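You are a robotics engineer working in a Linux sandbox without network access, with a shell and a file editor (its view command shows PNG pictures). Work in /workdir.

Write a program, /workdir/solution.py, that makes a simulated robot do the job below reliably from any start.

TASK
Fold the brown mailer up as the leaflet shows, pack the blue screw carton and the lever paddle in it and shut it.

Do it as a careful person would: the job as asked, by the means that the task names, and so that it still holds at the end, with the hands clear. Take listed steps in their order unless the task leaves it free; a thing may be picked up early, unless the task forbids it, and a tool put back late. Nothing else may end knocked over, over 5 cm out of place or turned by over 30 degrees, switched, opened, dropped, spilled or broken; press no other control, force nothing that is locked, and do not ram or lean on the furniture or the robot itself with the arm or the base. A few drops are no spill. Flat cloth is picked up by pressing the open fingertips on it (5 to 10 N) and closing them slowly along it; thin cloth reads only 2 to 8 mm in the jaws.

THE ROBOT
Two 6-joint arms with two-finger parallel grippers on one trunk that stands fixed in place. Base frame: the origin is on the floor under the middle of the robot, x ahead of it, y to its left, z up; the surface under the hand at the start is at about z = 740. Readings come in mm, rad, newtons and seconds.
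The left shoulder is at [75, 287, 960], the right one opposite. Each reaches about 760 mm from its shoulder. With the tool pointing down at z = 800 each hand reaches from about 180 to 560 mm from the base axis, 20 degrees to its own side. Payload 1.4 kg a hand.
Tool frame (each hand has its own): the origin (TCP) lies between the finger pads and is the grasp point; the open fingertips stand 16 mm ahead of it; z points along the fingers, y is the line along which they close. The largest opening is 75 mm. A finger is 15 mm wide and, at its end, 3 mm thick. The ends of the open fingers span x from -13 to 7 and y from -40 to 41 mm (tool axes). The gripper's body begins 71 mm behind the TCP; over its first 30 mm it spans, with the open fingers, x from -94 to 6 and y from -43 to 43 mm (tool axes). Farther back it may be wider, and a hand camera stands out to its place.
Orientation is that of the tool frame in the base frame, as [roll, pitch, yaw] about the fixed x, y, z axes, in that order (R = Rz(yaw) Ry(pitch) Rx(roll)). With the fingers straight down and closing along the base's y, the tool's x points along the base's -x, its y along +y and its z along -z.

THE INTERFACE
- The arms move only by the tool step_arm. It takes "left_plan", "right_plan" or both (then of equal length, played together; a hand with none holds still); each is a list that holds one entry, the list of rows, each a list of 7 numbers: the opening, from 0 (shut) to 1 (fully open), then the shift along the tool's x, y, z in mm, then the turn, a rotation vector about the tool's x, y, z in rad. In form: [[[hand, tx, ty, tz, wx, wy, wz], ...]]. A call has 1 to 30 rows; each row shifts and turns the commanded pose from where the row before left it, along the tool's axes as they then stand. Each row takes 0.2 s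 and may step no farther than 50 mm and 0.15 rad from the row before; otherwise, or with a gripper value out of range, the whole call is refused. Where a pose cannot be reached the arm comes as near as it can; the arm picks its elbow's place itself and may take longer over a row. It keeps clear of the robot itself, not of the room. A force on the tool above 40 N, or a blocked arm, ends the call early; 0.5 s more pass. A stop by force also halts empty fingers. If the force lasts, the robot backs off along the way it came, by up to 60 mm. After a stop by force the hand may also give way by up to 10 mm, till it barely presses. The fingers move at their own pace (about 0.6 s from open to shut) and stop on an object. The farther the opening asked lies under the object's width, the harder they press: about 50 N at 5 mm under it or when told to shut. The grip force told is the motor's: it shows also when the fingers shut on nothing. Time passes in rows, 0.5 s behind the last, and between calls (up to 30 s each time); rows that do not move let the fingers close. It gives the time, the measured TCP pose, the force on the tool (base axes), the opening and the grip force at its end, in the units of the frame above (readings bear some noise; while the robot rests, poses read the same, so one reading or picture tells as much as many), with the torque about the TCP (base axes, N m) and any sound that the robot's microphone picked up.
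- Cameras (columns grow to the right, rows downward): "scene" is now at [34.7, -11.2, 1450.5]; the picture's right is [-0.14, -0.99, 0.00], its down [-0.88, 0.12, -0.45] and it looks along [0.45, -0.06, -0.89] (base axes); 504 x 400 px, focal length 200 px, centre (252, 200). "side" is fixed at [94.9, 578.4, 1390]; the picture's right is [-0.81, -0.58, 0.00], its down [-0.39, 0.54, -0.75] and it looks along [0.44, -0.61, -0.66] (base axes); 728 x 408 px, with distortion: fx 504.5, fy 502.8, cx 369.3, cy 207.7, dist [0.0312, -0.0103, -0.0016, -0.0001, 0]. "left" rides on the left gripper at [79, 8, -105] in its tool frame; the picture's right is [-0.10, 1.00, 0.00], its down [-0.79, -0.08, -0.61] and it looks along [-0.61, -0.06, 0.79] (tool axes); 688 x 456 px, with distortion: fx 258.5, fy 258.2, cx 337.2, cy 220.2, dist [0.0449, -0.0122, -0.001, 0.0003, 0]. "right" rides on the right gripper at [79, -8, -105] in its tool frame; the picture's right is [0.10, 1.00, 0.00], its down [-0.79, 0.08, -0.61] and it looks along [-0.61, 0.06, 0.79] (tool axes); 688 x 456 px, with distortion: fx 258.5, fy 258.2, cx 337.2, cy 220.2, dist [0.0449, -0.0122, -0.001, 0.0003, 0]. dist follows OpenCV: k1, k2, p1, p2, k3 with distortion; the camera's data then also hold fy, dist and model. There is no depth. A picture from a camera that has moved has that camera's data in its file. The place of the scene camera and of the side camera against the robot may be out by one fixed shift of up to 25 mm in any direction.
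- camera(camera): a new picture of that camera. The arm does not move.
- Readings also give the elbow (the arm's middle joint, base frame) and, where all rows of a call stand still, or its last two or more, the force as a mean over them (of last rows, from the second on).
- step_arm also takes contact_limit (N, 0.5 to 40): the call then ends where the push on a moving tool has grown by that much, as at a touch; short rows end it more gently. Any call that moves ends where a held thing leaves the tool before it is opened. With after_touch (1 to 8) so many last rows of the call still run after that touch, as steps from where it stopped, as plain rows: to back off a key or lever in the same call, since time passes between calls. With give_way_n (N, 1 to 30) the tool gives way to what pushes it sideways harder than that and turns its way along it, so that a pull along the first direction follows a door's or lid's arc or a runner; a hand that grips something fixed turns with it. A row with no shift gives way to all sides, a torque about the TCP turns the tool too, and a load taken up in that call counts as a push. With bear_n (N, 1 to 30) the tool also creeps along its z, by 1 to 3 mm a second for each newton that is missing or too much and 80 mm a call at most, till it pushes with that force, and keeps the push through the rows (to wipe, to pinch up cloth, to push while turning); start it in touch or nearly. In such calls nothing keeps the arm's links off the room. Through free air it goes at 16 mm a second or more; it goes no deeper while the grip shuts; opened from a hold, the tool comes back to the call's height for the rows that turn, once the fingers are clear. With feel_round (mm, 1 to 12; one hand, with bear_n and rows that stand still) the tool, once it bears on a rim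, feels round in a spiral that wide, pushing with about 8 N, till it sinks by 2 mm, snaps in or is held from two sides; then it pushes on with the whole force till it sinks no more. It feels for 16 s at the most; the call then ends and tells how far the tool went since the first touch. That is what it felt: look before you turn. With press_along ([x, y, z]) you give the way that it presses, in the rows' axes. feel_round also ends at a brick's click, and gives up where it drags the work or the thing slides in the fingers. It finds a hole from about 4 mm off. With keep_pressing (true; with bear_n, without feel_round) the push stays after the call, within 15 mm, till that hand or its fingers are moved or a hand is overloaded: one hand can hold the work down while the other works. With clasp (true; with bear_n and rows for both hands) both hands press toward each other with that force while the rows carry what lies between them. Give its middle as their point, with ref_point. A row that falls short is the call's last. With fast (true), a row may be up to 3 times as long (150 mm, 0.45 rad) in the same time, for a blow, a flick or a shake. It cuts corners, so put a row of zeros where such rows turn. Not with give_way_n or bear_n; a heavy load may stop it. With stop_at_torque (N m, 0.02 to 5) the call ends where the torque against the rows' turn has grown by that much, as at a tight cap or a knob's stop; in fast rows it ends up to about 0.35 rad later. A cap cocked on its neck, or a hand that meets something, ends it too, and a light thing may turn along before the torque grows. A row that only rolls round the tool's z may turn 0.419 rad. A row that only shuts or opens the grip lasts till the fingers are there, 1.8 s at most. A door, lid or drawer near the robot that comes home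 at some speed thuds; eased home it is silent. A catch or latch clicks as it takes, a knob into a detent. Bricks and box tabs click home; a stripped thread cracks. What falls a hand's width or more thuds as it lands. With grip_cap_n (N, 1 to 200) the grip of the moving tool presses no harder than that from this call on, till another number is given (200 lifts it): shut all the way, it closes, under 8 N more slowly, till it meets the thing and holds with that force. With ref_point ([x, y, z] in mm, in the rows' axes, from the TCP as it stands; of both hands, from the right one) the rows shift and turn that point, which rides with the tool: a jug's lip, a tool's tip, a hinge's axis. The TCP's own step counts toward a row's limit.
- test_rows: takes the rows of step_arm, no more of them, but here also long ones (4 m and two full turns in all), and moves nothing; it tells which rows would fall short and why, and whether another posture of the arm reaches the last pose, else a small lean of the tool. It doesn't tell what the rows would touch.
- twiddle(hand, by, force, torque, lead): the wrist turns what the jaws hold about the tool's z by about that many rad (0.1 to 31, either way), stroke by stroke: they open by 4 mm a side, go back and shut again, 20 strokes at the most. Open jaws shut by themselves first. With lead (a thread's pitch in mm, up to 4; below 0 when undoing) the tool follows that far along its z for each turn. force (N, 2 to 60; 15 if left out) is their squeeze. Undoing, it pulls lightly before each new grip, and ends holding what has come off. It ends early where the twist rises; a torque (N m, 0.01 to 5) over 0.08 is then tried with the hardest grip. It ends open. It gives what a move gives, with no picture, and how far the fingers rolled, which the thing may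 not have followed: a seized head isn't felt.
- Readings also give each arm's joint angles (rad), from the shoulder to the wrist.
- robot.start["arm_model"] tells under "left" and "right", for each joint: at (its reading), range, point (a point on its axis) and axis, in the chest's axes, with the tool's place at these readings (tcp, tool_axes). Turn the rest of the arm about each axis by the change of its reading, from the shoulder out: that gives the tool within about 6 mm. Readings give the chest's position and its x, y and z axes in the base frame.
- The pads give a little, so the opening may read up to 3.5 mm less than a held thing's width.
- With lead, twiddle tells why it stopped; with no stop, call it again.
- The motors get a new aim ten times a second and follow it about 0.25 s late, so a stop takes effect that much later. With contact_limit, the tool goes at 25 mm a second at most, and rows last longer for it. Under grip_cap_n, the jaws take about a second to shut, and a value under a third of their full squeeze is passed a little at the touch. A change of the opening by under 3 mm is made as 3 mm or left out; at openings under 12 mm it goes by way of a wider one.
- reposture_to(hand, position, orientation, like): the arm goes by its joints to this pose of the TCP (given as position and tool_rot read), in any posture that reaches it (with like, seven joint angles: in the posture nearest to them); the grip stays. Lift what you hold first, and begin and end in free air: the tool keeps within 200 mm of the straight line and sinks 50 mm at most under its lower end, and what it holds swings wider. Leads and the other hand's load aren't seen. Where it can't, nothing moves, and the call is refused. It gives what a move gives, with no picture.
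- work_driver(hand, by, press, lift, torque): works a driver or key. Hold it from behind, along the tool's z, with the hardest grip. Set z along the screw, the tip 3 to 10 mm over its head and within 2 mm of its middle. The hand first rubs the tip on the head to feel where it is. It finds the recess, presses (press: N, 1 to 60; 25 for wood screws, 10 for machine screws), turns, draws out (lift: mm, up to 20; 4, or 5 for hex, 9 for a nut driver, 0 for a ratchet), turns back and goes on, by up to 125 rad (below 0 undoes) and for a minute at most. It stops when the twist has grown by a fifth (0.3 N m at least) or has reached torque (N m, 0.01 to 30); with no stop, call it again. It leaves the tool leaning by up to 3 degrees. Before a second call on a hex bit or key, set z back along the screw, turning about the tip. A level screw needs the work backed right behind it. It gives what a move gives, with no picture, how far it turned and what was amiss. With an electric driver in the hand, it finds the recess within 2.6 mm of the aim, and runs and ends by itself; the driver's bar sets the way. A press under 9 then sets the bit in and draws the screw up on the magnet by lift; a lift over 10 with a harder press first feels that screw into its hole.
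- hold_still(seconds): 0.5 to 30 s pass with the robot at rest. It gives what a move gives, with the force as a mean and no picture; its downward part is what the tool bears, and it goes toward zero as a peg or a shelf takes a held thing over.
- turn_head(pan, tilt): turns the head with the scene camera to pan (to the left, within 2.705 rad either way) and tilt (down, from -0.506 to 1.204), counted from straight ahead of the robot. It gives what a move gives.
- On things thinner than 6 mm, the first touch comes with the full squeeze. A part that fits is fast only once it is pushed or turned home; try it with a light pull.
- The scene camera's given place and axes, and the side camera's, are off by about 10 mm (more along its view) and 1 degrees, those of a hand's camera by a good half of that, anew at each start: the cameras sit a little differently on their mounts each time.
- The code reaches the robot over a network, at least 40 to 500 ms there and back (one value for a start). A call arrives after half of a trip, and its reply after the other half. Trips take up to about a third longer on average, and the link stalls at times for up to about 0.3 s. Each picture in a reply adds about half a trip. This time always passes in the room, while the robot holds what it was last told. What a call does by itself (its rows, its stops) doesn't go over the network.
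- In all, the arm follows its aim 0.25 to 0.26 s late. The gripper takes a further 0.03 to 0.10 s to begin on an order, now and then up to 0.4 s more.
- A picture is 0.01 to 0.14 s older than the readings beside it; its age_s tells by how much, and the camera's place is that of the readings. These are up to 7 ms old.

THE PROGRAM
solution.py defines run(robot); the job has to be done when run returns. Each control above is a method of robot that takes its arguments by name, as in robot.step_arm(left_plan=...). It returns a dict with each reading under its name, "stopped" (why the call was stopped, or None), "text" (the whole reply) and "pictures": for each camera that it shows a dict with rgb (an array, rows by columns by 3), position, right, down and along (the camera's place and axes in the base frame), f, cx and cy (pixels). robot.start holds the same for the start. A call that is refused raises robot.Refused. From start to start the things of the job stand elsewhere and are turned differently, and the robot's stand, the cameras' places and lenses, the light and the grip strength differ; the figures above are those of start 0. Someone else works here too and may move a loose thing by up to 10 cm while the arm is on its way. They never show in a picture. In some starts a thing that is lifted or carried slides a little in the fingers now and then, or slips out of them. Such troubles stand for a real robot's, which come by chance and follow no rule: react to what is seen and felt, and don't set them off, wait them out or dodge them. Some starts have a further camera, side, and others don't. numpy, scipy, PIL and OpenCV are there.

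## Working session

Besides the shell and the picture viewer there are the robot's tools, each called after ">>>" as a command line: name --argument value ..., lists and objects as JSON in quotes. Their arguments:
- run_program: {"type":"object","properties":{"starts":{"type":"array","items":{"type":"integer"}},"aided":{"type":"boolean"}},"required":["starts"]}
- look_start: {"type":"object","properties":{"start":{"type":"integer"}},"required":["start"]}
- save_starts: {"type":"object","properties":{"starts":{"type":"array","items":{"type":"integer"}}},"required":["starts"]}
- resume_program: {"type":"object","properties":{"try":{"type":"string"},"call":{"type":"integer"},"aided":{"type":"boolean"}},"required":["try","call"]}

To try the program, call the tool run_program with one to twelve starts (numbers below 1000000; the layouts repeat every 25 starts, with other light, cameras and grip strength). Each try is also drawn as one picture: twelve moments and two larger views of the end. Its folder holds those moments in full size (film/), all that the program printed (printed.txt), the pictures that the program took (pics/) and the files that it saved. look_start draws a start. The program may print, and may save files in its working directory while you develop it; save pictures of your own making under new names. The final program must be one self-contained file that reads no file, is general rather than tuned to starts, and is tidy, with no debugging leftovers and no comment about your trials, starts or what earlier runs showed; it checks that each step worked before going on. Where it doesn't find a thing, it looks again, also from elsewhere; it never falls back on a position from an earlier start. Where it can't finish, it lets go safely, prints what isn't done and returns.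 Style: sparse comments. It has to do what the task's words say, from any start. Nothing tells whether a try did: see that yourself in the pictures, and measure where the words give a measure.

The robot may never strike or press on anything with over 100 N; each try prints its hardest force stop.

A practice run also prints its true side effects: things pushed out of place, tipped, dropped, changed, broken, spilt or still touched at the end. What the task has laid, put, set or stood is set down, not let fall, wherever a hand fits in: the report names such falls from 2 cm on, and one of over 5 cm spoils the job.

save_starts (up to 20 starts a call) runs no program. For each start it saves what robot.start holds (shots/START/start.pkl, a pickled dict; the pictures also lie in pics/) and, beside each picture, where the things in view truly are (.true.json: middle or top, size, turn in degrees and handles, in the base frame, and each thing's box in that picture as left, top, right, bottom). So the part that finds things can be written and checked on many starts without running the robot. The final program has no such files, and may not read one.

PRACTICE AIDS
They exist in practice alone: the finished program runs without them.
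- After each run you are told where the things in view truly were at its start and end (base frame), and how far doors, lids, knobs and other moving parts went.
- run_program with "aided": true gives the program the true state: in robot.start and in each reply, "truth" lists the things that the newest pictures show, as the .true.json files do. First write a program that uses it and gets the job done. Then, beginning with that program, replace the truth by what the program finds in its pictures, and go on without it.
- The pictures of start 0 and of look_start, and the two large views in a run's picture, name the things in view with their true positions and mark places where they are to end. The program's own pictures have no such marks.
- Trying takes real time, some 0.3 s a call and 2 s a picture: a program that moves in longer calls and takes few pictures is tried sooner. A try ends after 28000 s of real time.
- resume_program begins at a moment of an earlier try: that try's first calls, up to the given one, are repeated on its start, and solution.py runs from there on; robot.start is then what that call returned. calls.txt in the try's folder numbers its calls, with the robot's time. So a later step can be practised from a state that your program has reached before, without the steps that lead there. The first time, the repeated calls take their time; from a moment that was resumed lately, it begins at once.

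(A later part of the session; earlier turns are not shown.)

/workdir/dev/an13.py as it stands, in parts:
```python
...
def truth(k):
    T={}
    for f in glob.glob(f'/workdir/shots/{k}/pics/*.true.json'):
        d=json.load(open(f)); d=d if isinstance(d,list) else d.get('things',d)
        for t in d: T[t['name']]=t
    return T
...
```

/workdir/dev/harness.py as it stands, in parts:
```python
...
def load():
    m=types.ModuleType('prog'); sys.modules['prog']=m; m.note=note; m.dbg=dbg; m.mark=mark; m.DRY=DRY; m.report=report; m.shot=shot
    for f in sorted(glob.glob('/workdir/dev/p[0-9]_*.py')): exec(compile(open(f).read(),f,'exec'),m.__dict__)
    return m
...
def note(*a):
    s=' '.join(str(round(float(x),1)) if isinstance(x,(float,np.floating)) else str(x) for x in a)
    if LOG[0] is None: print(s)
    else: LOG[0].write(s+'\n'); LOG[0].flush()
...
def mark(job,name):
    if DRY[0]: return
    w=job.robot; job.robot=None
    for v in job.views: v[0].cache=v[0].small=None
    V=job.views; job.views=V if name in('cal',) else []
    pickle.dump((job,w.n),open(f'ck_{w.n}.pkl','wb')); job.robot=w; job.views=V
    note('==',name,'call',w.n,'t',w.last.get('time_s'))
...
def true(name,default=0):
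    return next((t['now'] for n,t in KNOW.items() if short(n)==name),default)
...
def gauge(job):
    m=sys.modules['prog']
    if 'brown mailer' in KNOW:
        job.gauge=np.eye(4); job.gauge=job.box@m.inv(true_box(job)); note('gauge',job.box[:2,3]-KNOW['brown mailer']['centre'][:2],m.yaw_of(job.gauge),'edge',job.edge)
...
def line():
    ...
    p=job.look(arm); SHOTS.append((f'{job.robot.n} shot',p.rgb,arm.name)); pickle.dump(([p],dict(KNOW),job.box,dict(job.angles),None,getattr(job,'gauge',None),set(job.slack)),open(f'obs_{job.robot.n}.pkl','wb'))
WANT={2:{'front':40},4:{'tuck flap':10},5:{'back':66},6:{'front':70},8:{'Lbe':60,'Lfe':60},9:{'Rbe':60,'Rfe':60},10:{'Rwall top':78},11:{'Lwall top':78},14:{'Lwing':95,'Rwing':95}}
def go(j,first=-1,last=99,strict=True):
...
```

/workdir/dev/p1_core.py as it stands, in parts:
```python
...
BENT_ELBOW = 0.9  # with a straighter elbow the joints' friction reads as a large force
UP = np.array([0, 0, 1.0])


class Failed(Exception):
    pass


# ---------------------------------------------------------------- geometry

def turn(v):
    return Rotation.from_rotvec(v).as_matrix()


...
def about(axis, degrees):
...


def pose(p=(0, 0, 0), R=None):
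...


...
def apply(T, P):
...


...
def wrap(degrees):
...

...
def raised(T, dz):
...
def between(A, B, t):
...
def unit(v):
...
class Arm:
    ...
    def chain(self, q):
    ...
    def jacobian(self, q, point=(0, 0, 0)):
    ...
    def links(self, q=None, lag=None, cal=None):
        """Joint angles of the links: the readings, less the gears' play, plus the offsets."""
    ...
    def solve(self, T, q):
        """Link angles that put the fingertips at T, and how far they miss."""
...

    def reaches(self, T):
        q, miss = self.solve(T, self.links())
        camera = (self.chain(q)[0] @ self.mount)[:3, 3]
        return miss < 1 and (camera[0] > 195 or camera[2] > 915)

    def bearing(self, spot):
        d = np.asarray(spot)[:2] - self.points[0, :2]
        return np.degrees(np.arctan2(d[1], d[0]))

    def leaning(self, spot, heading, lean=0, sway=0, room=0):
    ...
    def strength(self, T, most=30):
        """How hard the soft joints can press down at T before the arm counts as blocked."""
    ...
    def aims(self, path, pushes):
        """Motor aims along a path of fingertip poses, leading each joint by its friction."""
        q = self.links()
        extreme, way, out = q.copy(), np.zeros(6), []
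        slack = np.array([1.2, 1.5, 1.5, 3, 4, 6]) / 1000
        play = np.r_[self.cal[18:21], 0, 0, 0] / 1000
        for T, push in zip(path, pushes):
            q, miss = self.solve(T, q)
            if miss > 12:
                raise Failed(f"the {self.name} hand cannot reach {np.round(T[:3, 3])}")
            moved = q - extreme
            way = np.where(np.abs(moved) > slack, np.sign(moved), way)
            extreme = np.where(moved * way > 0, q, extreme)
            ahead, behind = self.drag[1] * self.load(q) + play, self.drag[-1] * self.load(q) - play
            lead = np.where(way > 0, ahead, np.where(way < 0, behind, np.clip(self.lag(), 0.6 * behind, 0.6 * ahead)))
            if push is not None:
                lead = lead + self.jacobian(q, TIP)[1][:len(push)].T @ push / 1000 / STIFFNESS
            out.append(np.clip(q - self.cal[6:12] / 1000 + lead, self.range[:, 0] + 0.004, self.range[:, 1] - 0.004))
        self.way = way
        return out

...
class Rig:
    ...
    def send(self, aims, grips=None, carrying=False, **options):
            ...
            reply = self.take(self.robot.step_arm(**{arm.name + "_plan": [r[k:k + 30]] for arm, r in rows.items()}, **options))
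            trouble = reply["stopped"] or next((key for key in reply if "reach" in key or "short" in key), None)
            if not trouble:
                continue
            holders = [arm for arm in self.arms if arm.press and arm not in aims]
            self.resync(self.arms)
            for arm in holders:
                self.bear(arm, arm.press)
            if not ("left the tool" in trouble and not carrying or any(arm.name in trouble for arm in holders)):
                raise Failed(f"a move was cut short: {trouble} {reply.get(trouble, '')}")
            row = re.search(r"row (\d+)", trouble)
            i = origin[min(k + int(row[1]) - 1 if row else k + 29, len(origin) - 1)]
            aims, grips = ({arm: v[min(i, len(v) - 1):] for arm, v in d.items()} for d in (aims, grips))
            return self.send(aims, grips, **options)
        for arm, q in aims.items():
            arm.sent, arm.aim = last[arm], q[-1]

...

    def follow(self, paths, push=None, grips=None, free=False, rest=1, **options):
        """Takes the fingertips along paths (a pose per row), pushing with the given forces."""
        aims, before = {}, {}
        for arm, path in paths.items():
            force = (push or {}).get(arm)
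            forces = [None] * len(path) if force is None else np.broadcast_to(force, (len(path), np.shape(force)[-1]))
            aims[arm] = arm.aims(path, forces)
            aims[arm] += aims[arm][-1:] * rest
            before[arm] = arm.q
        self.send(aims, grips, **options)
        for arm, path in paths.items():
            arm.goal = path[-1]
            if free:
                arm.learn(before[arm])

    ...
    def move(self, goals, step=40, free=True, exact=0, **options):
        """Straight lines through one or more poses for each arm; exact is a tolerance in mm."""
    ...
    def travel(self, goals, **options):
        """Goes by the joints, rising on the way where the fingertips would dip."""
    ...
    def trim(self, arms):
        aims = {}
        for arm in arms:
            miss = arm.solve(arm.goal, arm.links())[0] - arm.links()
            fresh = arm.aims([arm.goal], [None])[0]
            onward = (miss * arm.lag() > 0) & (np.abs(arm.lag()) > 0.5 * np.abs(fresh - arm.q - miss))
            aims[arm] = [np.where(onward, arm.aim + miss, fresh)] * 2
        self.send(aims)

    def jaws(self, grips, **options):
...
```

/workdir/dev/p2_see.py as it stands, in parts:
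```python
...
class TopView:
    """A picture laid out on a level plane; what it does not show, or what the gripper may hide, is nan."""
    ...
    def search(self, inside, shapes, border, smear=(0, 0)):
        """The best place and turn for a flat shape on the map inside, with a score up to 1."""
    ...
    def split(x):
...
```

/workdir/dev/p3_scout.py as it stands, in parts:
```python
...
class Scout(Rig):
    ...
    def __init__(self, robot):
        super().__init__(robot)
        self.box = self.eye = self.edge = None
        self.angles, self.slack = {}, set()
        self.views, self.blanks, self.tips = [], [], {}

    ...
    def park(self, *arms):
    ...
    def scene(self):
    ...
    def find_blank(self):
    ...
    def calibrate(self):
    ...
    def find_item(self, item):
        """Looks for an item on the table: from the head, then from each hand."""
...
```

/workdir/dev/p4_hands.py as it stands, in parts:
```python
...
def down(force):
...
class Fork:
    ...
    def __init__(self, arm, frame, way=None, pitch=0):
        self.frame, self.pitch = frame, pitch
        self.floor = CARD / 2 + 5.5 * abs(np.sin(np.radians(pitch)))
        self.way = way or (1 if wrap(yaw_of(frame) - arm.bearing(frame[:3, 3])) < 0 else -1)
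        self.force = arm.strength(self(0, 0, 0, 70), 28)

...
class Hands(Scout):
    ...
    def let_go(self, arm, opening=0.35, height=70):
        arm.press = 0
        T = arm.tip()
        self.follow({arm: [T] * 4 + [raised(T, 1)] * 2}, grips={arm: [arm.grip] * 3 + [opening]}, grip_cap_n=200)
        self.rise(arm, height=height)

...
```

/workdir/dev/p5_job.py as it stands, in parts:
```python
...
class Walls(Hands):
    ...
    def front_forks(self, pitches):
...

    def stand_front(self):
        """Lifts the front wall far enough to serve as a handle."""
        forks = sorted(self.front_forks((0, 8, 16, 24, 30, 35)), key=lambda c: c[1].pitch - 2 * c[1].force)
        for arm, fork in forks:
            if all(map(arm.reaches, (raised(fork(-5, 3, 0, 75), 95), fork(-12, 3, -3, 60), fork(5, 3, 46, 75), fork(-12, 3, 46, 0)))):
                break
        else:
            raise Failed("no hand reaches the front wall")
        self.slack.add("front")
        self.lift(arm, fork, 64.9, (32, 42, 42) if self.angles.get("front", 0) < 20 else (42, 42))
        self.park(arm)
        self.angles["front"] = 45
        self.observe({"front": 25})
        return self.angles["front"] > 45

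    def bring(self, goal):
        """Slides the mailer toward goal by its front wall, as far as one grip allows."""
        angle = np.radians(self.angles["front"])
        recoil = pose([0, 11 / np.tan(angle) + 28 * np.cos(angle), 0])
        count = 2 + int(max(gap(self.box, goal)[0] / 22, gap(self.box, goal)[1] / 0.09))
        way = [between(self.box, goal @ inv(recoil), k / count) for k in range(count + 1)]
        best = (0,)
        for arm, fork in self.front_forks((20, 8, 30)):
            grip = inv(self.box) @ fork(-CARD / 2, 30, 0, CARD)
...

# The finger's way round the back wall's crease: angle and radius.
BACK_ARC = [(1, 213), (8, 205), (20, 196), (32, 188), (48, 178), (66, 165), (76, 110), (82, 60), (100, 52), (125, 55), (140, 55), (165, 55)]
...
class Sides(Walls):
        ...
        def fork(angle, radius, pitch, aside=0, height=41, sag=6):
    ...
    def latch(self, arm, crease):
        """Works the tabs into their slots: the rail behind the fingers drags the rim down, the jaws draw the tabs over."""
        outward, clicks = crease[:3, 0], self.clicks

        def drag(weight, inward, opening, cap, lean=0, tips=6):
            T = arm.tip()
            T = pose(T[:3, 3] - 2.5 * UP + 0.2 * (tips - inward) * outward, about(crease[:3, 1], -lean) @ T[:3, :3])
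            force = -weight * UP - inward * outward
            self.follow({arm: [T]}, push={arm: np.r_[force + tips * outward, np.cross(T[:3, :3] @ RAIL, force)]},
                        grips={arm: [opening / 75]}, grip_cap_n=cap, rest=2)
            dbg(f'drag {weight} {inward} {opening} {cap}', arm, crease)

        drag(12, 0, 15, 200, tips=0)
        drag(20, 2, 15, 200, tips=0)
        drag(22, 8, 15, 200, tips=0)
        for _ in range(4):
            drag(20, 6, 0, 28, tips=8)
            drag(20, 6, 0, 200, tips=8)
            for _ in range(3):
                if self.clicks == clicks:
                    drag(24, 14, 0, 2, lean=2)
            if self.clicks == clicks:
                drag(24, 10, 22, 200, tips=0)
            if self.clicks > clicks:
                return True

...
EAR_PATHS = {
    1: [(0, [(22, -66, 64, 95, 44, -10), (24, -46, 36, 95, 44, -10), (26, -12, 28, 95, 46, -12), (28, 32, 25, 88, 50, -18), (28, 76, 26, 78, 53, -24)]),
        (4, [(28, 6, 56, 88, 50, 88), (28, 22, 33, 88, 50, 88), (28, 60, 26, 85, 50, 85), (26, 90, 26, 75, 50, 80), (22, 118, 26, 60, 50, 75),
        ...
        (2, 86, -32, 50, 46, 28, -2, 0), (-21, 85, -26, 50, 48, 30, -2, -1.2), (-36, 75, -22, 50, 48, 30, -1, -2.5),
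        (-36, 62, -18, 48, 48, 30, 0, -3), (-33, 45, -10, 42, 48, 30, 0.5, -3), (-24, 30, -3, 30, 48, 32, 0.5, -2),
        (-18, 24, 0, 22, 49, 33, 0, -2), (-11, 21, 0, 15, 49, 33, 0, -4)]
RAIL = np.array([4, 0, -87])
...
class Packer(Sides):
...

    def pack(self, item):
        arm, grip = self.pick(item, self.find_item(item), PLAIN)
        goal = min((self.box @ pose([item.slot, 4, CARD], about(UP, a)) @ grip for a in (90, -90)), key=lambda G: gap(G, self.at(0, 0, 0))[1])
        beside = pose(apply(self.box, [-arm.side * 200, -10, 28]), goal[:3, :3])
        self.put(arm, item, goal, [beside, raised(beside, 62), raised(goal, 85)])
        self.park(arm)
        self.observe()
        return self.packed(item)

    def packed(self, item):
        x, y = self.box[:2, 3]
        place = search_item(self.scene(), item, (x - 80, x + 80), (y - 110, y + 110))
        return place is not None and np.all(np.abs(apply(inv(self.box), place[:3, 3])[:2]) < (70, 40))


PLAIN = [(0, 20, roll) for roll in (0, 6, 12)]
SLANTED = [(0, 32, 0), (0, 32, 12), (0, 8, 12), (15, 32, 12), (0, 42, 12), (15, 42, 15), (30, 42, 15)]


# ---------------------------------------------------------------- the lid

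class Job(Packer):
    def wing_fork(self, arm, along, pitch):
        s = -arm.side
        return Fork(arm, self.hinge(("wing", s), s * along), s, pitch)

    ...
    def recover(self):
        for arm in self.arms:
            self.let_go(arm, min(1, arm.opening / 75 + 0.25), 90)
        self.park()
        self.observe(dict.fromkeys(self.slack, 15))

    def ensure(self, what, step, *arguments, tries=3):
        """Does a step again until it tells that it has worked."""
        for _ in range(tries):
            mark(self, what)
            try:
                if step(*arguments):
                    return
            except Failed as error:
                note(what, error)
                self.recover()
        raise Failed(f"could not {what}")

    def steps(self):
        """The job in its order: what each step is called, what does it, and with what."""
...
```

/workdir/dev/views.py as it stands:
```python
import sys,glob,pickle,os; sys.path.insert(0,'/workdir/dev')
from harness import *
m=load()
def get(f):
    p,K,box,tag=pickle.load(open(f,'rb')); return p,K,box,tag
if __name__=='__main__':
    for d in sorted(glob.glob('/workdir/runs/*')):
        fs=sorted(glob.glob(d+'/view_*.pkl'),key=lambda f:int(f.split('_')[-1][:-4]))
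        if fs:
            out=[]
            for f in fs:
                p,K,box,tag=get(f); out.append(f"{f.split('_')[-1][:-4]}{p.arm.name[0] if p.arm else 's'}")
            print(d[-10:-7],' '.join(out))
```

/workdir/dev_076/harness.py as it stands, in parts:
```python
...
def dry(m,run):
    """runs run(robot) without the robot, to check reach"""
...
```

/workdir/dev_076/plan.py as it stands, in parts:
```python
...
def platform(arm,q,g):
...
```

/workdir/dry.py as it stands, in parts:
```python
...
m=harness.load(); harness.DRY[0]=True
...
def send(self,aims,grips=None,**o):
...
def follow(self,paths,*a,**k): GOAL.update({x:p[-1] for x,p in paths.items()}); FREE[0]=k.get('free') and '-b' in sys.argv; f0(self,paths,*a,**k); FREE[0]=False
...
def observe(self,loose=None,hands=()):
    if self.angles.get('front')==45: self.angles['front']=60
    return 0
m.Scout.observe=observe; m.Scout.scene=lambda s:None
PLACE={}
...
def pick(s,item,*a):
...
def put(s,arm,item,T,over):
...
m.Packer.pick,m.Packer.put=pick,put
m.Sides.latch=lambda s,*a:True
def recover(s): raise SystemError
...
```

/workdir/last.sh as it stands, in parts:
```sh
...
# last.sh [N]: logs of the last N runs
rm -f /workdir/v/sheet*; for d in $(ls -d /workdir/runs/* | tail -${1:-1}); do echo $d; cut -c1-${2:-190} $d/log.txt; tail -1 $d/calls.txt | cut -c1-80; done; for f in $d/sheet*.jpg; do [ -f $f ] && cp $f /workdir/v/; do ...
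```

```bash
cd /workdir; cp -r dev dev_078 2>/dev/null; python - <<'EOF'
import re
def sub(f,a,b,n=1):
    s=open(f).read(); assert s.count(a)>=1,(f,a); open(f,'w').write(s.replace(a,b) if n==0 else s.replace(a,b,n))
P1,P2,P3,P4,P5=[f'/workdir/dev/{n}.py' for n in ('p1_core','p2_see','p3_scout','p4_hands','p5_job')]
sub(P1,'''class Failed(Exception):
    pass
''','''class Failed(Exception):
    pass


class Overload(Failed):
    def __init__(self, rows_left):
        super().__init__("a hand pressed too hard")
        self.rows_left = rows_left
''')
sub(P1,'''            if not ("left the tool" in trouble and not carrying or any(arm.name in trouble for arm in holders)):
                raise Failed(f"a move was cut short: {trouble} {reply.get(trouble, '')}")
            row = re.search(r"row (\\d+)", trouble)
            i = origin[min(k + int(row[1]) - 1 if row else k + 29, len(origin) - 1)]
''','''            row = re.search(r"row (\\d+)", trouble)
            i = origin[min(k + int(row[1]) - 1 if row else k + 29, len(origin) - 1)]
            if not ("left the tool" in trouble and not carrying or any(arm.name in trouble for arm in holders)):
                raise Overload(origin[-1] + 1 - i) if "force" in trouble or "blocked" in trouble else Failed(trouble)
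''')
sub(P1,'''    def follow(self, paths, push=None, grips=None, free=False, rest=1, **options):
        """Takes the fingertips along paths (a pose per row), pushing with the given forces."""
        aims, before = {}, {}
        for arm, path in paths.items():
            force = (push or {}).get(arm)
            forces = [None] * len(path) if force is None else np.broadcast_to(force, (len(path), np.shape(force)[-1]))
            aims[arm] = arm.aims(path, forces)
            aims[arm] += aims[arm][-1:] * rest
            before[arm] = arm.q
        self.send(aims, grips, **options)
''','''    def follow(self, paths, push=None, grips=None, free=False, rest=1, chances=2, **options):
        """Takes the fingertips along paths (a pose per row), pushing with the given forces, or with less after an overload."""
        aims, before, forces = {}, {}, {}
        for arm, path in paths.items():
            force = (push or {}).get(arm, np.zeros(3))
            forces[arm] = np.broadcast_to(force, (len(path), np.shape(force)[-1]))
            aims[arm] = arm.aims(path, forces[arm])
            aims[arm] += aims[arm][-1:] * rest
            before[arm] = arm.q
        try:
            self.send(aims, grips, **options)
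        except Overload as stop:
            if not (chances and push and len(paths) == 1):
                raise
            i = min(len(aims[arm]) - stop.rows_left, len(path) - 1)
            ramp = self.line(arm.goal, [path[i]] * 3, 6)
            shares = np.clip(np.arange(len(ramp) + len(path) - i) - len(ramp) + 3, 0, 4)[:, None] / 5
            rows = np.r_[[i] * len(ramp), i:len(path)]
            grips = grips and {arm: [grips[arm][min(k, len(grips[arm]) - 1)] for k in rows]}
            return self.follow({arm: ramp + path[i:]}, {arm: shares * forces[arm][rows]}, grips, False, rest, chances - 1, **options)
''')
sub(P1,'''            if push is not None:
                lead = lead + self.jacobian(q, TIP)[1][:len(push)].T @ push / 1000 / STIFFNESS
''','''            lead += self.jacobian(q, TIP)[1][:len(push)].T @ push / 1000 / STIFFNESS
''')
sub(P1,"fresh = arm.aims([arm.goal], [None])[0]","fresh = arm.aims([arm.goal], np.zeros((1, 3)))[0]")
sub(P4,"grips={arm: [arm.grip] * 3 + [opening]}, grip_cap_n=200)","grips={arm: [arm.grip] * 3 + [opening]})")
sub(P4,"self.force = arm.strength(self(0, 0, 0, 70), 28)","self.force = arm.strength(self(0, 0, 0, 70), 25)")
sub(P5,'''(-36, 62, -18, 48, 48, 30, 0, -3), (-33, 45, -10, 42, 48, 30, 0.5, -3), (-24, 30, -3, 30, 48, 32, 0.5, -2),
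        (-18, 24, 0, 22, 49, 33, 0, -2), (-11, 21, 0, 15, 49, 33, 0, -4)]''','''(-36, 62, -18, 48, 48, 30, 0, -3), (-40, 45, -10, 54, 48, 30, 0, -3), (-42, 30, -3, 62, 48, 32, 0, -2),
        (-42, 21, 0, 66, 49, 33, 0, -4)]''')
sub(P5,'''        drag(12, 0, 15, 200, tips=0)
        drag(20, 2, 15, 200, tips=0)
        drag(22, 8, 15, 200, tips=0)
''','''        for weight, inward in ((12, 0), (20, 4), (23, 11), (23, 11)):
            drag(weight, inward, 66, 200, tips=0)
        for opening in (50, 36, 24):
            drag(23, 11, opening, 200, tips=4)
''')
sub(P5,"[(22, -66, 64, 95, 44, -10), (24, -46, 36, 95, 44, -10), (26, -12, 28, 95, 46, -12), (28, 32, 25, 88, 50, -18), (28, 76, 26, 78, 53, -24)]",
"[(15, -66, 64, 95, 44, -10), (15, -46, 36, 95, 44, -10), (17, -12, 28, 95, 46, -12), (22, 32, 25, 88, 50, -18), (27, 76, 26, 78, 53, -24)]")
sub(P5,'''        for arm in self.arms:
            self.let_go(arm, min(1, arm.opening / 75 + 0.25), 90)
''','''        for arm in sorted(self.arms, key=lambda arm: arm.press):
            self.let_go(arm, min(1, arm.opening / 75 + 0.4), 110)
''')
EOF
grep -n "grip_cap_n=200" dev/p4_hands.py dev/p5_job.py | cut -c1-170; grep -A45 "STEP 10" runs/078_start2/log.txt | cut -c1-150 | tail -40
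```

```text
dev/p4_hands.py:36:        self.travel({arm: raised(T, 70)}, grips={arm: [0]}, grip_cap_n=200)
dev/p4_hands.py:54:        self.travel({arm: raised(fork(u, fork.floor, -2.3, 75), 70)}, grips={arm: [1]}, grip_cap_n=200)
dev/p4_hands.py:87:        self.follow({arm: path}, push={arm: [fork.weight(T, 0.85, 0, 30) for T in path]}, grips={arm: widths / 75}, grip_cap_n=200)
dev/p5_job.py:53:        self.travel({arm: [arm.above(astride, h) for h in ((250, 170, 96) if "lid" in self.slack else (96,))]}, grips={arm: [1]}, grip_cap_n=200)
dev/p5_job.py:246:        self.travel({arm: [raised(arm.goal, max(0, TABLE + 100 - arm.goal[2, 3])), raised(T, 70)]}, grips={arm: [0.5]}, grip_cap_n=200)
dev/p5_job.py:349:            self.travel({arm: arm.above(T, 80)}, grips={arm: [1]}, grip_cap_n=200)
dev/p5_job.py:434:        self.travel({arm: arm.near(fork(76, 16, -90, 75, along=10))}, grips={arm: [1]}, grip_cap_n=200)
dev/p5_job.py:463:        self.travel({arm: [arm.near(outside @ pose([0, 0, -30])), outside]}, grips={arm: [56 / 75]}, grip_cap_n=200)
dev/p5_job.py:498:                    grips={arm: [RIDGE[0][3] / 75]}, grip_cap_n=200)
dev/p5_job.py:540:        self.follow({arm: [T] * 3}, grips={arm: [arm.grip, width / 75]}, grip_cap_n=200)
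#300 ear pinched | box 1 -1 -0 | Lbe=90 Rinner=16 | tip -89 39 36 off 1 -3 -6 F 3 5 -2 o2 g18
#301 righted | box 2 -10 4 | back=92 Lbe=85 | tip -92 10 25 off -2 -14 -5 F -6 -9 -2 o2 g17
#306 obs err [0.6 0.2] -0.4 moved [ 2.2 -9.5] 3.3 share 76 back:93/92 Rinner:15/16 | 
#309 ear pinched | box 0 1 0 | Rfe=89 | tip 91 -27 38 off 1 4 2 F 0 -1 -7 o2 g16
#310 righted | box 1 2 0 | front=92 | tip 90 -24 35 off 0 -0 5 F -8 16 -6 o2 g14
#313 obs err [ 0.3 -0.1] 0.5 moved [0.8 1.6] 0.9 share 50  | Rfe=83
#317 over | box -0 0 -1 | Rfe=90 Rinner=77 Router=90 Rwall top=17 | tip -18 27 67 off -6 -3 1 F -9 8 -6 o50 g1
  [ 318 STOPPED stopped in row 10 (right hand): the held thing left the tool; the comm forces before [-0.7, 1.2, 19.4] [-5.4, -4.9, 4.8] after [-0.1, 
  [ 319 STOPPED stopped in row 3 (right hand): the held thing left the tool; the comma forces before [-0.1, 1.5, 2.8] [-2.1, -0.3, 2.2] after [-1.6, 0
#324 in | box -0 1 0 | Rinner=125 Rwall top=47 | tip -9 35 24 off -6 2 3 F 1 2 -11 o15 g2
#325 drag 12 0 15 200 | box -0 1 0 |  | tip -9 35 24 off -0 -0 2 F -0 3 -21 o15 g2
#326 drag 20 2 15 200 | box -0 1 0 |  | tip -7 33 21 off 2 -2 -0 F -3 4 -28 o15 g1
#327 drag 22 8 15 200 | box -0 1 0 | Rinner=116 Rwall top=56 | tip -12 34 23 off -3 2 4 F -12 7 -30 o15 g4
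#328 drag 20 6 0 28 | box -0 1 0 | Rinner=114 Rwall top=66 | tip -4 30 17 off 8 -4 -3 F 0 1 -28 o9 g32
#329 drag 20 6 0 200 | box -0 1 0 |  | tip -2 30 17 off 1 -0 2 F 3 0 -29 o9 g32
#330 drag 24 14 0 2 | box -0 1 0 | Rinner=113 Rwall top=67 | tip -8 31 17 off -4 1 3 F -14 6 -30 o9 g34
#331 drag 24 14 0 2 | box -0 1 0 |  | tip -6 33 18 off 3 2 3 F -12 5 -30 o12 g6
#332 drag 24 14 0 2 | box -0 1 0 | Rinner=111 Rwall top=69 | tip -6 34 19 off 2 1 4 F -12 6 -29 o16 g6
#333 drag 24 10 22 200 | box -0 1 0 | Rinner=102 Rwall top=72 | tip -10 36 22 off -3 2 5 F -16 6 -30 o22 g9
#334 drag 20 6 0 28 | box -0 1 0 | Rinner=106 Rwall top=70 | tip -3 33 20 off 7 -4 1 F -1 2 -31 o19 g25
#335 drag 20 6 0 200 | box -0 1 0 | Rinner=111 | tip -1 32 19 off 1 -0 2 F -2 3 -30 o14 g43
#336 drag 24 14 0 2 | box -0 1 0 | Rinner=106 Rwall top=75 | tip -5 36 23 off -2 3 6 F -14 6 -29 o18 g6
  [ 337 heard : click, click ]
#337 drag 24 14 0 2 | box -0 1 0 | Rinner=101 Rwall top=80 | tip -4 37 23 off 2 1 3 F -13 5 -28 o22 g6
#340 obs err [-0.7  0. ] 0.2 moved [-3.9  1.3] -0.3 share 50  | 
STEP 11
== roll the left side call 340 t 705.0
#349 obs err [-1.1 -0.1] 0.4 moved [-0.4 -0.1] 0.2 share 49  | front=88 Rinner=102
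#351 obs err [-0.5 -0.3] 0.3 moved [ 0.6 -0.2] -0.1 share 73  | 
lift 14 28
#358 stroke | box 0 0 -0 | Linner=21 Lwall top=12 | tip 26 -4 23 off -6 -4 3 F -11 -5 -31 o70 g8
#361 stroke | box 0 0 -0 | Lfe=83 Linner=32 Lwall top=8 | tip 25 -4 23 off -6 -4 3 F -13 -6 -31 o69 g9
#364 obs err [-0.5 -0.2] 0.3 moved [-0.  0.] -0.0 share 75 Linner:8/10 | Lfe=82 Linner=10
#368 over | box 0 0 -0 | Lbe=90 Lfe=90 Linner=32 Louter=90 Lwall top=53 | tip -20 -31 68 off -7 -1 3 F -7 -6 -5 o50 g1
#370 in | box 1 1 -1 | Linner=65 Lwall top=97 | tip -9 -33 30 off -6 0 9 F -3 -7 -21 o20 g48
#371 drag 12 0 15 200 | box 1 1 -1 | Linner=68 Lwall top=94 | tip -10 -32 30 off -1 1 3 F -2 -5 -22 o20 g46
#372 drag 20 2 15 200 | box 1 1 -1 | Linner=70 | tip -11 -30 29 off -0 1 1 F -2 -4 -29 o20 g44
#373 drag 22 8 15 200 | box 1 1 -1 | Linner=76 Lwall top=88 | tip -13 -31 30 off -1 -0 3 F -15 -10 -29 o19 g44
#374 drag 20 6 0 28 | box 1 1 -1 | Linner=82 Lwall top=84 | tip -5 -28 26 off 7 3 -2 F 2 -3 -25 o18 g25
  [ 375 heard : click, click ]
```

```bash
cd /workdir; cat > /tmp/ed.py <<'EOF'
def sub(f,a,b,n=1):
    s=open(f).read(); assert s.count(a)>=1,(f,a); open(f,'w').write(s.replace(a,b) if n==0 else s.replace(a,b,n))
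def block(f,start,end,new):
    """replaces from the text start up to (not including) the text end"""
    s=open(f).read(); i=s.index(start); k=s.index(end,i+1) if end else len(s); open(f,'w').write(s[:i]+new+s[k:])
P1,P2,P3,P4,P5=[f'/workdir/dev/{n}.py' for n in ('p1_core','p2_see','p3_scout','p4_hands','p5_job')]
EOF
cp /tmp/ed.py dev/ed.py; cd dev; python - <<'EOF'
from ed import *
block(P5,'    def stand_front(self):','    def bring(','''    def front_fork(self, pitches, poses):
        """The best hand and fork at the front wall among those that reach the poses, or None."""
        forks = sorted(self.front_forks(pitches), key=lambda c: c[1].pitch - 2 * c[1].force)
        return next(((arm, fork) for arm, fork in forks if all(map(arm.reaches, poses(fork)))), None)

    def stand_front(self):
        """Lifts the front wall far enough to serve as a handle."""
        def lifter(pitches, top):
            return self.front_fork(pitches, lambda f: (raised(f(-5, 3, 0, 75), 95), f(-12, 3, -3, 60), f(5, 3, top, 75), f(-12, 3, top, 20)))

        angle = self.angles.get("front", 0)
        high, low = lifter((0, 8, 16), 46), lifter((0, 8, 16), 30)
        turner = self.front_fork((0, 15, 30, 45), lambda f: (f(80, 80, -52), f(80, 19, -52), f(*spoke(38, 42)), f(*spoke(75, 42)), f(*spoke(112, 42))))
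        if angle > 45:
            return True
        self.slack.add("front")
        if turner and angle > 17:
            self.turn_up(*turner)
        elif turner and low and not high:
            self.lift(*low, 64.9, (28, 29, 29))
        elif high := high or lifter((24, 30, 35), 46):
            self.lift(*high, 64.9, (32, 42, 40) if angle < 20 else (42, 40))
        else:
            raise Failed("no hand reaches the front wall")
        self.park()
        self.angles["front"] = 45
        self.observe({"front": 25})
        return self.angles["front"] > 45

    def turn_up(self, arm, fork):
        """Pinches a wall that stands low, one finger under it, and turns it beyond upright."""
        low = 19 + fork.floor - CARD / 2
        self.travel({arm: fork(80, 80, -52)}, grips={arm: [0.54]}, grip_cap_n=200)
        self.move({arm: fork(80, low + 2, -52)}, step=15, free=False, exact=2)
        self.move({arm: fork(38, low, -52)}, step=8, free=False)
        dbg('under', arm, fork.frame)
        self.follow({arm: [between(arm.goal, fork(*spoke(38, 42)), t) for t in (0.3, 0.6, 1)]}, grips={arm: [0.4, 0.26, 0.12]}, rest=0)
        self.jaws({arm: 0}, grip_cap_n=30)
        dbg('pinched', arm, fork.frame)
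        self.follow({arm: [fork(*spoke(a, 42)) for a in np.linspace(42, 112, 12)]}, push={arm: down(5)}, rest=2)
        dbg('turned', arm, fork.frame)
        self.follow({arm: [fork(*spoke(a, 42)) for a in np.linspace(105, 75, 5)]})
        self.let_go(arm, 0.5, 80)

''')
sub(P5,'''# The finger's way round the back wall's crease''','''def spoke(angle, radius):
    """A fork's u, z and lean for fingers that lie along a wall at this angle."""
    return radius * np.cos(np.radians(angle)), radius * np.sin(np.radians(angle)), angle - 90


# The finger's way round the back wall's crease''')
sub(P5,"def ensure(self, what, step, *arguments, tries=3):","def ensure(self, what, step, *arguments, tries=4):")
EOF
cd ..; python - <<'EOF'
s=open('/workdir/dry.py').read()
s=s.replace("    if self.angles.get('front')==45: self.angles['front']=60\n","    if self.angles.get('front')==45: self.angles['front']=LIFTED[0]\n")
s=s.replace("m.Sides.latch=","""LIFTED=[60]; lift0,turn0=m.Hands.lift,m.Walls.turn_up
def lift(s,arm,fork,length,tops):
    if length==64.9: LIFTED[0]=22 if max(tops)<35 else 60; print('   front lift',arm.name,fork.way,fork.pitch,round(fork.force),tops)
    lift0(s,arm,fork,length,tops)
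def turn_up(s,arm,fork): LIFTED[0]=60; print('   turn up',arm.name,fork.way,fork.pitch); turn0(s,arm,fork)
m.Hands.lift,m.Walls.turn_up=lift,turn_up
m.Sides.latch=""")
open('/workdir/dry.py','w').write(s)
EOF
(python dry.py -q 3 8 10 12 18 > /tmp/a.txt &  python dry.py -q 21 22 23 9 13 > /tmp/b.txt; wait); cat /tmp/a.txt /tmp/b.txt | cut -c1-200
```

```text
layout 3 edge 290.0 [449.0, -89.0] 11.0
   front lift right 1 0 25 (28, 29, 29)
   turn up right -1 0
  !! clearance arms/platform [387.5 -32.2] stand_front:38 turn_up:54
  !! clearance arms/platform [391.7 -18. ] stand_front:38 turn_up:55
layout 8 edge 242.0 [426.0, -13.0] 11.0
   front lift right 1 0 25 (28, 29, 29)
   turn up left 1 15
  !! clearance arms/platform [265.7 -14.9] stand_front:38 turn_up:53
  !! clearance arms/platform [276.4 -34. ] stand_front:38 turn_up:54
  !! clearance arms/platform [311.1 -34. ] stand_front:38 turn_up:55
  !! clearance arms/platform [304.7 -14.6] stand_front:38 turn_up:57
  !! clearance arms/platform [306.  -11.3] stand_front:38 turn_up:58
  !! clearance arms/platform [156.4 -11.5] bring:92
  !! clearance arms/platform [162.6  -5.8] bring:94 let_go:48
  !! clearance arms/platform [148.6  -3.8] bring:94 let_go:49 rise:32
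layout 10 edge 293.0 [544.0, -71.0] -134.0
   front lift left -1 30 13 (32, 42, 40)
layout 12 edge 293.0 [435.0, 82.0] -13.0
   front lift left -1 0 25 (28, 29, 29)
   turn up left 1 0
  !! clearance arms/platform [404.4  -3.1] stand_front:38 turn_up:53
  !! clearance arms/platform [390.2 -34. ] stand_front:38 turn_up:54
  !! clearance arms/platform [393.6 -31.1] stand_front:38 turn_up:55
layout 18 edge 293.0 [464.0, 69.0] 12.0
   front lift left 1 8 25 (28, 29, 29)
   turn up left 1 0
  !! clearance arms/platform [331.6 -23.3] stand_front:38 turn_up:54
  !! clearance arms/platform [362.2  -2.4] stand_front:38 turn_up:55
layout 21 edge 335.0 [474.0, -111.0] -8.0
   front lift right 1 0 25 (28, 29, 29)
   turn up right -1 0
  !! clearance arms/platform [382.5 -14.8] stand_front:38 turn_up:54
layout 22 edge 287.0 [512.0, -150.0] -119.0
   front lift right -1 24 19 (32, 42, 40)
layout 23 edge 293.0 [434.0, 96.0] -40.0
   front lift right -1 16 21 (32, 42, 40)
layout 9 edge 188.0 [405.0, -69.0] -92.0
  !! Failed move the lever paddle aside Failed('the lever paddle is out of reach') clear_away:432 pick:44 pick:382
layout 13 edge 197.0 [447.0, -45.0] -55.0
  !! Failed move the lever paddle aside Failed('the lever paddle is out of reach') clear_away:432 pick:44 pick:382
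```

View /workdir/start0/pics/000_side.png

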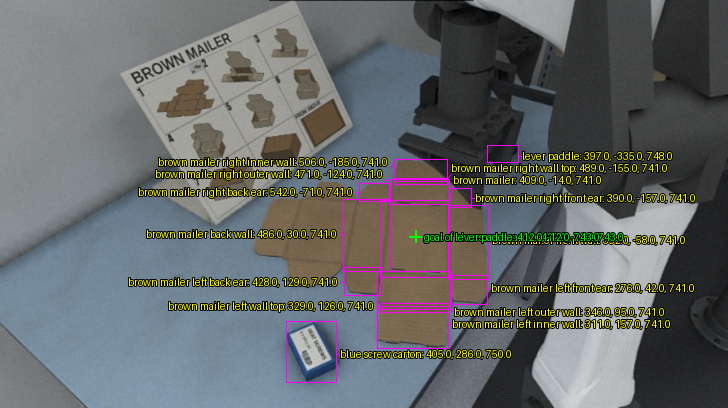

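```bash
cd /workdir; python - <<'EOF'
import sys; sys.path.insert(0,'/workdir/dev')
from an13 import *
for k in range(25):
    T=truth(k); b=T['brown mailer']
    print(k,np.round(b['centre'][:2]),round(wrap(b['yaw']+90)),*[(n[:6],np.round(T[n]['centre'][:2]).astype(int).tolist(),round(T[n]['yaw'])) for n in ('blue screw carton','lever paddle')])
EOF
```

```text
0 [409. -14.] 30 ('blue s', [405, 286], 154) ('lever ', [397, -335], -112)
1 [423. -30.] 19 ('blue s', [521, 347], 57) ('lever ', [348, -388], -156)
2 [ 396. -123.] -14 ('blue s', [472, 226], 32) ('lever ', [532, -405], -69)
3 [449. -89.] 11 ('blue s', [570, 259], 81) ('lever ', [362, -327], 29)
4 [449. -25.] -43 ('blue s', [421, 287], -122) ('lever ', [425, -332], -180)
5 [333.  52.] 26 ('blue s', [319, 394], 158) ('lever ', [400, -252], 44)
6 [440. 163.] -129 ('blue s', [615, 385], 148) ('lever ', [486, -238], 71)
7 [ 423. -167.] 65 ('blue s', [339, 257], 139) ('lever ', [400, -535], 35)
8 [426. -13.] 11 ('blue s', [332, 430], -137) ('lever ', [528, -310], -148)
9 [405. -69.] -92 ('blue s', [424, 200], -14) ('lever ', [269, -423], -164)
10 [544. -71.] -134 ('blue s', [516, 201], 173) ('lever ', [454, -538], -157)
11 [441.  53.] 36 ('blue s', [494, 451], -24) ('lever ', [436, -191], -34)
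12 [435.  82.] -13 ('blue s', [395, 345], -47) ('lever ', [666, -160], -92)
13 [447. -45.] -55 ('blue s', [396, 209], 31) ('lever ', [280, -260], -26)
14 [422.  19.] -19 ('blue s', [329, 334], 147) ('lever ', [480, -321], 10)
15 [395.  48.] 34 ('blue s', [311, 351], -17) ('lever ', [519, -405], 100)
16 [402. -59.] 26 ('blue s', [438, 294], 100) ('lever ', [338, -378], 148)
17 [357. -41.] 39 ('blue s', [348, 232], 166) ('lever ', [270, -320], 40)
18 [464.  69.] 12 ('blue s', [563, 434], 68) ('lever ', [475, -302], -13)
19 [338. -75.] 23 ('blue s', [257, 211], -113) ('lever ', [513, -335], -167)
20 [371.  19.] -31 ('blue s', [306, 284], -162) ('lever ', [279, -282], 33)
21 [ 474. -111.] -8 ('blue s', [452, 204], -177) ('lever ', [512, -486], -46)
22 [ 512. -150.] -119 ('blue s', [454, 175], -38) ('lever ', [456, -500], 20)
23 [434.  96.] -40 ('blue s', [424, 425], -148) ('lever ', [398, -224], -114)
24 [ 446. -204.] 54 ('blue s', [433, 177], -47) ('lever ', [390, -438], -60)
```

```bash
cd /workdir/dev; python - <<'EOF'
from ed import *
block(P1,'    def reaches(self, T):','    def bearing(','''    def reaches(self, T):
        """Whether the fingertips get to T with camera and wrist clear of the robot's own platform."""
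        q, miss = self.solve(T, self.links())
        F, axes, points = self.chain(q)
        wrist = apply(F, [-44, 0, -166])
        parts = np.array([(F @ self.mount)[:3, 3], wrist, points[3], wrist + 68 * unit(axes[4] * (axes[4] @ (points[4] - wrist)))])
        return miss < 1 and np.all(np.linalg.norm(np.maximum(parts[:, ::2] - PLATFORM, 0), axis=1) > (22, 36, 36, 36))

''')
sub(P1,'UP = np.array','PLATFORM = (170, 890)  # how far ahead and how high the robot\'s platform stands\nUP = np.array')
sub(P5,"(30, 42, 15)]","(30, 42, 15), (0, 0, 0), (0, -15, 0), (0, -15, 12)]")
sub(P5,"lambda f: (f(80, 80, -52), f(80, 19, -52), f(*spoke(38, 42)), f(*spoke(75, 42)), f(*spoke(112, 42))))","lambda f: (f(58, 80, -40), f(58, 16, -40), f(*spoke(50, 42)), f(*spoke(75, 42)), f(*spoke(112, 42))))")
block(P5,"        low = 19 + fork.floor","        self.jaws({arm: 0}, grip_cap_n=30)",'''        low = 16 + fork.floor - CARD / 2
        self.travel({arm: fork(58, 80, -40)}, grips={arm: [0.54]}, grip_cap_n=200)
        self.move({arm: fork(58, 48, -40)}, step=15, free=False, exact=2)
        self.move({arm: [fork(58, low + 2, -40), fork(40, low, -40)]}, step=8, free=False)
        dbg('under', arm, fork.frame)
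        self.follow({arm: [between(arm.goal, fork(*spoke(50, 42)), t) for t in (0.2, 0.45, 0.7, 1)]}, grips={arm: [0.45, 0.35, 0.24, 0.12]}, rest=0)
''')
sub(P5,"np.linspace(42, 112, 12)","np.linspace(55, 112, 10)")
EOF
cd ..; (python dry.py -q 0 1 2 3 4 5 6 7 8 9 10 11 12 > /tmp/a.txt &  python dry.py -q 13 14 15 16 17 18 19 20 21 22 23 24 > /tmp/b.txt; wait); cat /tmp/a.txt /tmp/b.txt | cut -c1-200
```

```text
layout 0 edge 242.0 [409.0, -14.0] 30.0
   front lift left 1 8 25 (32, 42, 40)
layout 1 edge 239.0 [423.0, -30.0] 19.0
   front lift left 1 8 25 (28, 29, 29)
   turn up right 1 0
layout 2 edge 239.0 [396.0, -123.0] -14.0
   front lift right -1 8 25 (32, 42, 40)
  !! clearance arms/platform [165.2 -12. ] bring:92
  !! clearance arms/platform [171.6  -6.1] bring:94 let_go:48
  !! clearance arms/platform [157.8  -4.1] bring:94 let_go:49 rise:32
layout 3 edge 290.0 [449.0, -89.0] 11.0
   front lift right 1 0 25 (28, 29, 29)
   turn up right 1 0
layout 4 edge 242.0 [449.0, -25.0] -43.0
   front lift right -1 8 25 (32, 42, 40)
layout 5 edge 194.0 [333.0, 52.0] 26.0
  !! clearance arms/platform [188.5 -11.3] 
  !! clearance arms/platform [130.9  -7.3] park:41
   front lift left 1 0 25 (32, 42, 40)
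  !! clearance arms/platform [352.3  -9.7] bring:83
  !! clearance arms/platform [170.1 -15. ] bring:92
  !! clearance arms/platform [176.3  -5.8] bring:94 let_go:48
  !! clearance arms/platform [162.7  -3.8] bring:94 let_go:49 rise:32
layout 6 edge 296.0 [440.0, 163.0] -129.0
   front lift left -1 0 25 (32, 42, 40)
layout 7 edge 245.0 [423.0, -167.0] 65.0
   front lift right 1 8 25 (32, 42, 40)
layout 8 edge 242.0 [426.0, -13.0] 11.0
   front lift right 1 0 25 (28, 29, 29)
   turn up right 1 0
  !! clearance arms/platform [175.  -10.9] bring:92
  !! clearance arms/platform [181.1  -5.4] bring:94 let_go:48
  !! clearance arms/platform [167.1  -3.5] bring:94 let_go:49 rise:32
layout 9 edge 188.0 [405.0, -69.0] -92.0
   front lift right -1 0 25 (32, 42, 40)
layout 10 edge 293.0 [544.0, -71.0] -134.0
   front lift left -1 30 13 (32, 42, 40)
  !! clearance arms/platform [410.2  -6. ] bring:92
  !! clearance arms/platform [441.8  -1.8] bring:94 let_go:48
  !! clearance arms/platform [411.7  -0.8] bring:94 let_go:49 rise:32
layout 11 edge 290.0 [441.0, 53.0] 36.0
   front lift left 1 8 25 (32, 42, 40)
layout 12 edge 293.0 [435.0, 82.0] -13.0
   front lift left -1 0 25 (28, 29, 29)
   turn up left 1 0
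  !! clearance arms/platform [413.8  -1.7] stand_front:38 turn_up:55
layout 13 edge 197.0 [447.0, -45.0] -55.0
   front lift right -1 0 25 (32, 42, 40)
layout 14 edge 239.0 [422.0, 19.0] -19.0
   front lift right -1 16 25 (32, 42, 40)
layout 15 edge 194.0 [395.0, 48.0] 34.0
   front lift left 1 0 25 (32, 42, 40)
layout 16 edge 242.0 [402.0, -59.0] 26.0
   front lift left 1 16 25 (32, 42, 40)
layout 17 edge 194.0 [357.0, -41.0] 39.0
  !! clearance arms/platform [523.4  -0.4] clear_away:432 pick:394
  !! clearance arms/platform [525.6  -0.4] clear_away:432 pick:395
   front lift left 1 0 25 (32, 42, 40)
layout 18 edge 293.0 [464.0, 69.0] 12.0
   front lift left 1 8 25 (28, 29, 29)
   turn up left 1 0
  !! clearance arms/platform [165.9 -12.1] bring:92
  !! clearance arms/platform [172.4  -6.2] bring:94 let_go:48
  !! clearance arms/platform [160.   -4.2] bring:94 let_go:49 rise:32
layout 19 edge 191.0 [338.0, -75.0] 23.0
  !! clearance arms/platform [192.   -1.6] 
  !! clearance arms/platform [493.4  -0.6] clear_away:432 pick:393
  !! clearance arms/platform [487.4  -1.5] clear_away:432 pick:394
   front lift left 1 0 25 (32, 42, 40)
  !! clearance arms/platform [200.3  -4.2] stand_front:42 lift:59 plant:69
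  !! clearance arms/platform [217.6  -1.2] stand_front:42 lift:59 plant:70
  !! clearance arms/platform [234.7  -7.3] stand_front:42 lift:63 stroke:87
layout 20 edge 194.0 [371.0, 19.0] -31.0
  !! clearance arms/platform [509.   -0.7] clear_away:432 pick:394
  !! clearance arms/platform [509.   -0.7] clear_away:432 pick:395
   front lift right -1 0 25 (32, 42, 40)
layout 21 edge 335.0 [474.0, -111.0] -8.0
   front lift right 1 0 25 (28, 29, 29)
   turn up right -1 0
layout 22 edge 287.0 [512.0, -150.0] -119.0
   front lift right -1 24 19 (32, 42, 40)
  !! clearance arms/platform [165.6 -13.5] bring:92
  !! clearance arms/platform [171.8  -7.4] bring:94 let_go:48
  !! clearance arms/platform [158.1  -5.4] bring:94 let_go:49 rise:32
layout 23 edge 293.0 [434.0, 96.0] -40.0
   front lift right -1 16 21 (32, 42, 40)
layout 24 edge 242.0 [446.0, -204.0] 54.0
   front lift right 1 16 25 (32, 42, 40)
```

```bash
cd /workdir/dev; python - <<'EOF'
from ed import *
block(P5,'    def pack(self, item):','PLAIN = ','''    def pack(self, item):
        least = self.empty.setdefault(item.name, self.filled()) + 450
        if self.filled() < least:
            place = self.find_item(item)
            if gap(place, self.box)[0] < 70:
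                return True
            arm, grip = self.pick(item, place, PLAIN)
            goal = min((self.box @ pose([item.slot, 4, CARD], about(UP, a)) @ grip for a in (90, -90)), key=lambda G: gap(G, self.at(0, 0, 0))[1])
            beside = pose(apply(self.box, [-arm.side * 200, -10, 28]), goal[:3, :3])
            self.put(arm, item, goal, [beside, raised(beside, 62), raised(goal, 85)])
            self.park(arm)
            self.observe()
        return self.filled() > least

    def filled(self):
        """How much of the mailer's floor is covered by something other than card (mm²)."""
        x, y = self.box[:2, 3]
        view = TopView(self.scene(), TABLE + 18, (x - 100, x + 100), (y - 100, y + 100), 2)
        inside = np.all(np.abs(apply(inv(self.box), view.points)[..., :2]) < (76, 48), -1)
        area = 4 * (inside & (view.tone < -0.25)).sum()
        note('filled', area)
        return area


''')
sub(P3,"self.views, self.blanks, self.tips = [], [], {}","self.views, self.tips, self.empty = [], {}, {}")
sub('/workdir/dry.py',"m.Sides.latch=","FILL=[0]\ndef filled(s): return 1000*sum(m.gap(P,s.box)[0]<70 for P in PLACE.values())\nm.Packer.filled=filled\nm.Sides.latch=")
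EOF
python - <<'EOF'
import sys,glob,pickle; sys.path.insert(0,'/workdir/dev')
import harness,numpy as np; m=harness.load()
class J: pass
for d in ('078_start2','076_start8'):
  fs=sorted(glob.glob(f'/workdir/runs/{d}/obs_*.pkl'),key=lambda f:int(f.split('_')[-1][:-4]))
  for f in fs[-7:] if d[2]=='8' else fs[:2]:
    P,K,box,*_=pickle.load(open(f,'rb')); j=J(); j.box=box; j.scene=lambda:P[0]
    if P[0].arm is None: print(f[-22:],end=' '); m.Packer.filled(j)
EOF
```

```text
078_start2/obs_381.pkl filled 0
078_start2/obs_399.pkl filled 3492
078_start2/obs_430.pkl filled 14596
078_start2/obs_450.pkl filled 3272
078_start2/obs_466.pkl filled 3308
078_start2/obs_481.pkl filled 3288
078_start2/obs_495.pkl filled 3292
```

```bash
cd /workdir/dev; python - <<'EOF'
from ed import *
block('harness.py','def go(',None,'''SHOW={2:['front'],3:['front'],4:['tuck flap'],5:['back','lid'],6:['front','back'],7:['front','back'],8:['Lbe','Lfe','back','front'],9:['Rbe','Rfe','back','front'],10:['Rwall top','Rinner','Router'],11:['Lwall top','Linner','Louter','Rwall top'],14:['Lwing','Rwing','tuck flap','lid'],15:['lid','tuck flap','Lwing','Rwing']}
def go(j,first=-1,last=99,strict=True):
    """runs the job's steps first..last; stops where the truth shows a failure"""
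    if first<0: j.find_blank(); j.calibrate(); gauge(j); mark(j,'cal')
    for k,step in enumerate(j.steps()):
        if first<=k<=last:
            note('STEP',k); j.ensure(*step)
            note('END',f"{k}@{j.robot.last['time_s']:.0f}",*[f'{true(n):.0f}' for n in SHOW.get(k,())])
            for n,v in WANT.get(k,{}).items():
                if strict and KNOW and true(n)<v: return note('ABORT',n,true(n))
''')
sub('harness.py',"10:{'Rwall top':78},11:{'Lwall top':78}","10:{'Rwall top':74},11:{'Lwall top':74}")
sub(P5,"note(what, error)","note('FAILED', what, error)")
EOF
cat > /workdir/b.py <<'EOF'
"""b.py [N] : brief logs of the last N runs;  b.py RUN_START STEP[-STEP] [width]: that step's log"""
import sys,glob,os,re,shutil
a=sys.argv[1:]
if a and '_' in a[0]:
    r,s=a[0].split('_'); L=open(f'/workdir/runs/{int(r):03d}_start{s}/log.txt').read().split('\n'); lo,hi=(a[1].split('-')*2)[:2]; k=-1
    for l in L:
        if l.startswith('STEP'): k=int(l.split()[1])
        if int(lo)<=k<=int(hi) and not re.match('STEP|search|lift |real',l): print(l.replace('STOPPED stopped in','STOP').replace('wall top','rim').replace('the held thing left the tool','HELD')[:int(a[2]) if a[2:] else 135])
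else:
  for d in sorted(glob.glob('/workdir/runs/*'),key=os.path.getmtime)[-int(a[0] if a else 2):]:
    out=[]; tries=0; f=0
    L=open(d+'/log.txt').read().split('\n')
    for i,l in enumerate(L):
        if l.startswith('STEP'): tries=f=0
        if l.startswith('==') and not l.startswith('== end'): tries+=1
        if 'STOPPED' in l and 'left the tool' not in l: f+=1
        if l.startswith('END'): out.append('['+l[4:]+(f' x{tries}' if tries>1 else '')+(f' F{f}' if f else '')+']')
        if l.startswith(('FAILED','ABORT')): out.append('\n  '+l[:150]+'\n')
        if re.match(r'[\w.]*(Error|Failed|Refused|Overload)\b',l): out.append('\n  '+'\n  '.join(x.strip()[:150] for x in L[i-3:i+1])+'\n')
    print(d.split('/')[-1],' '.join(out))
  os.system('date')
EOF
cd /workdir; python dry.py -q 2 | head -3
```

```text
layout 2 edge 239.0 [396.0, -123.0] -14.0
   front lift right -1 8 25 (32, 42, 40)
  !! clearance arms/platform [165.2 -12. ] bring:92
```

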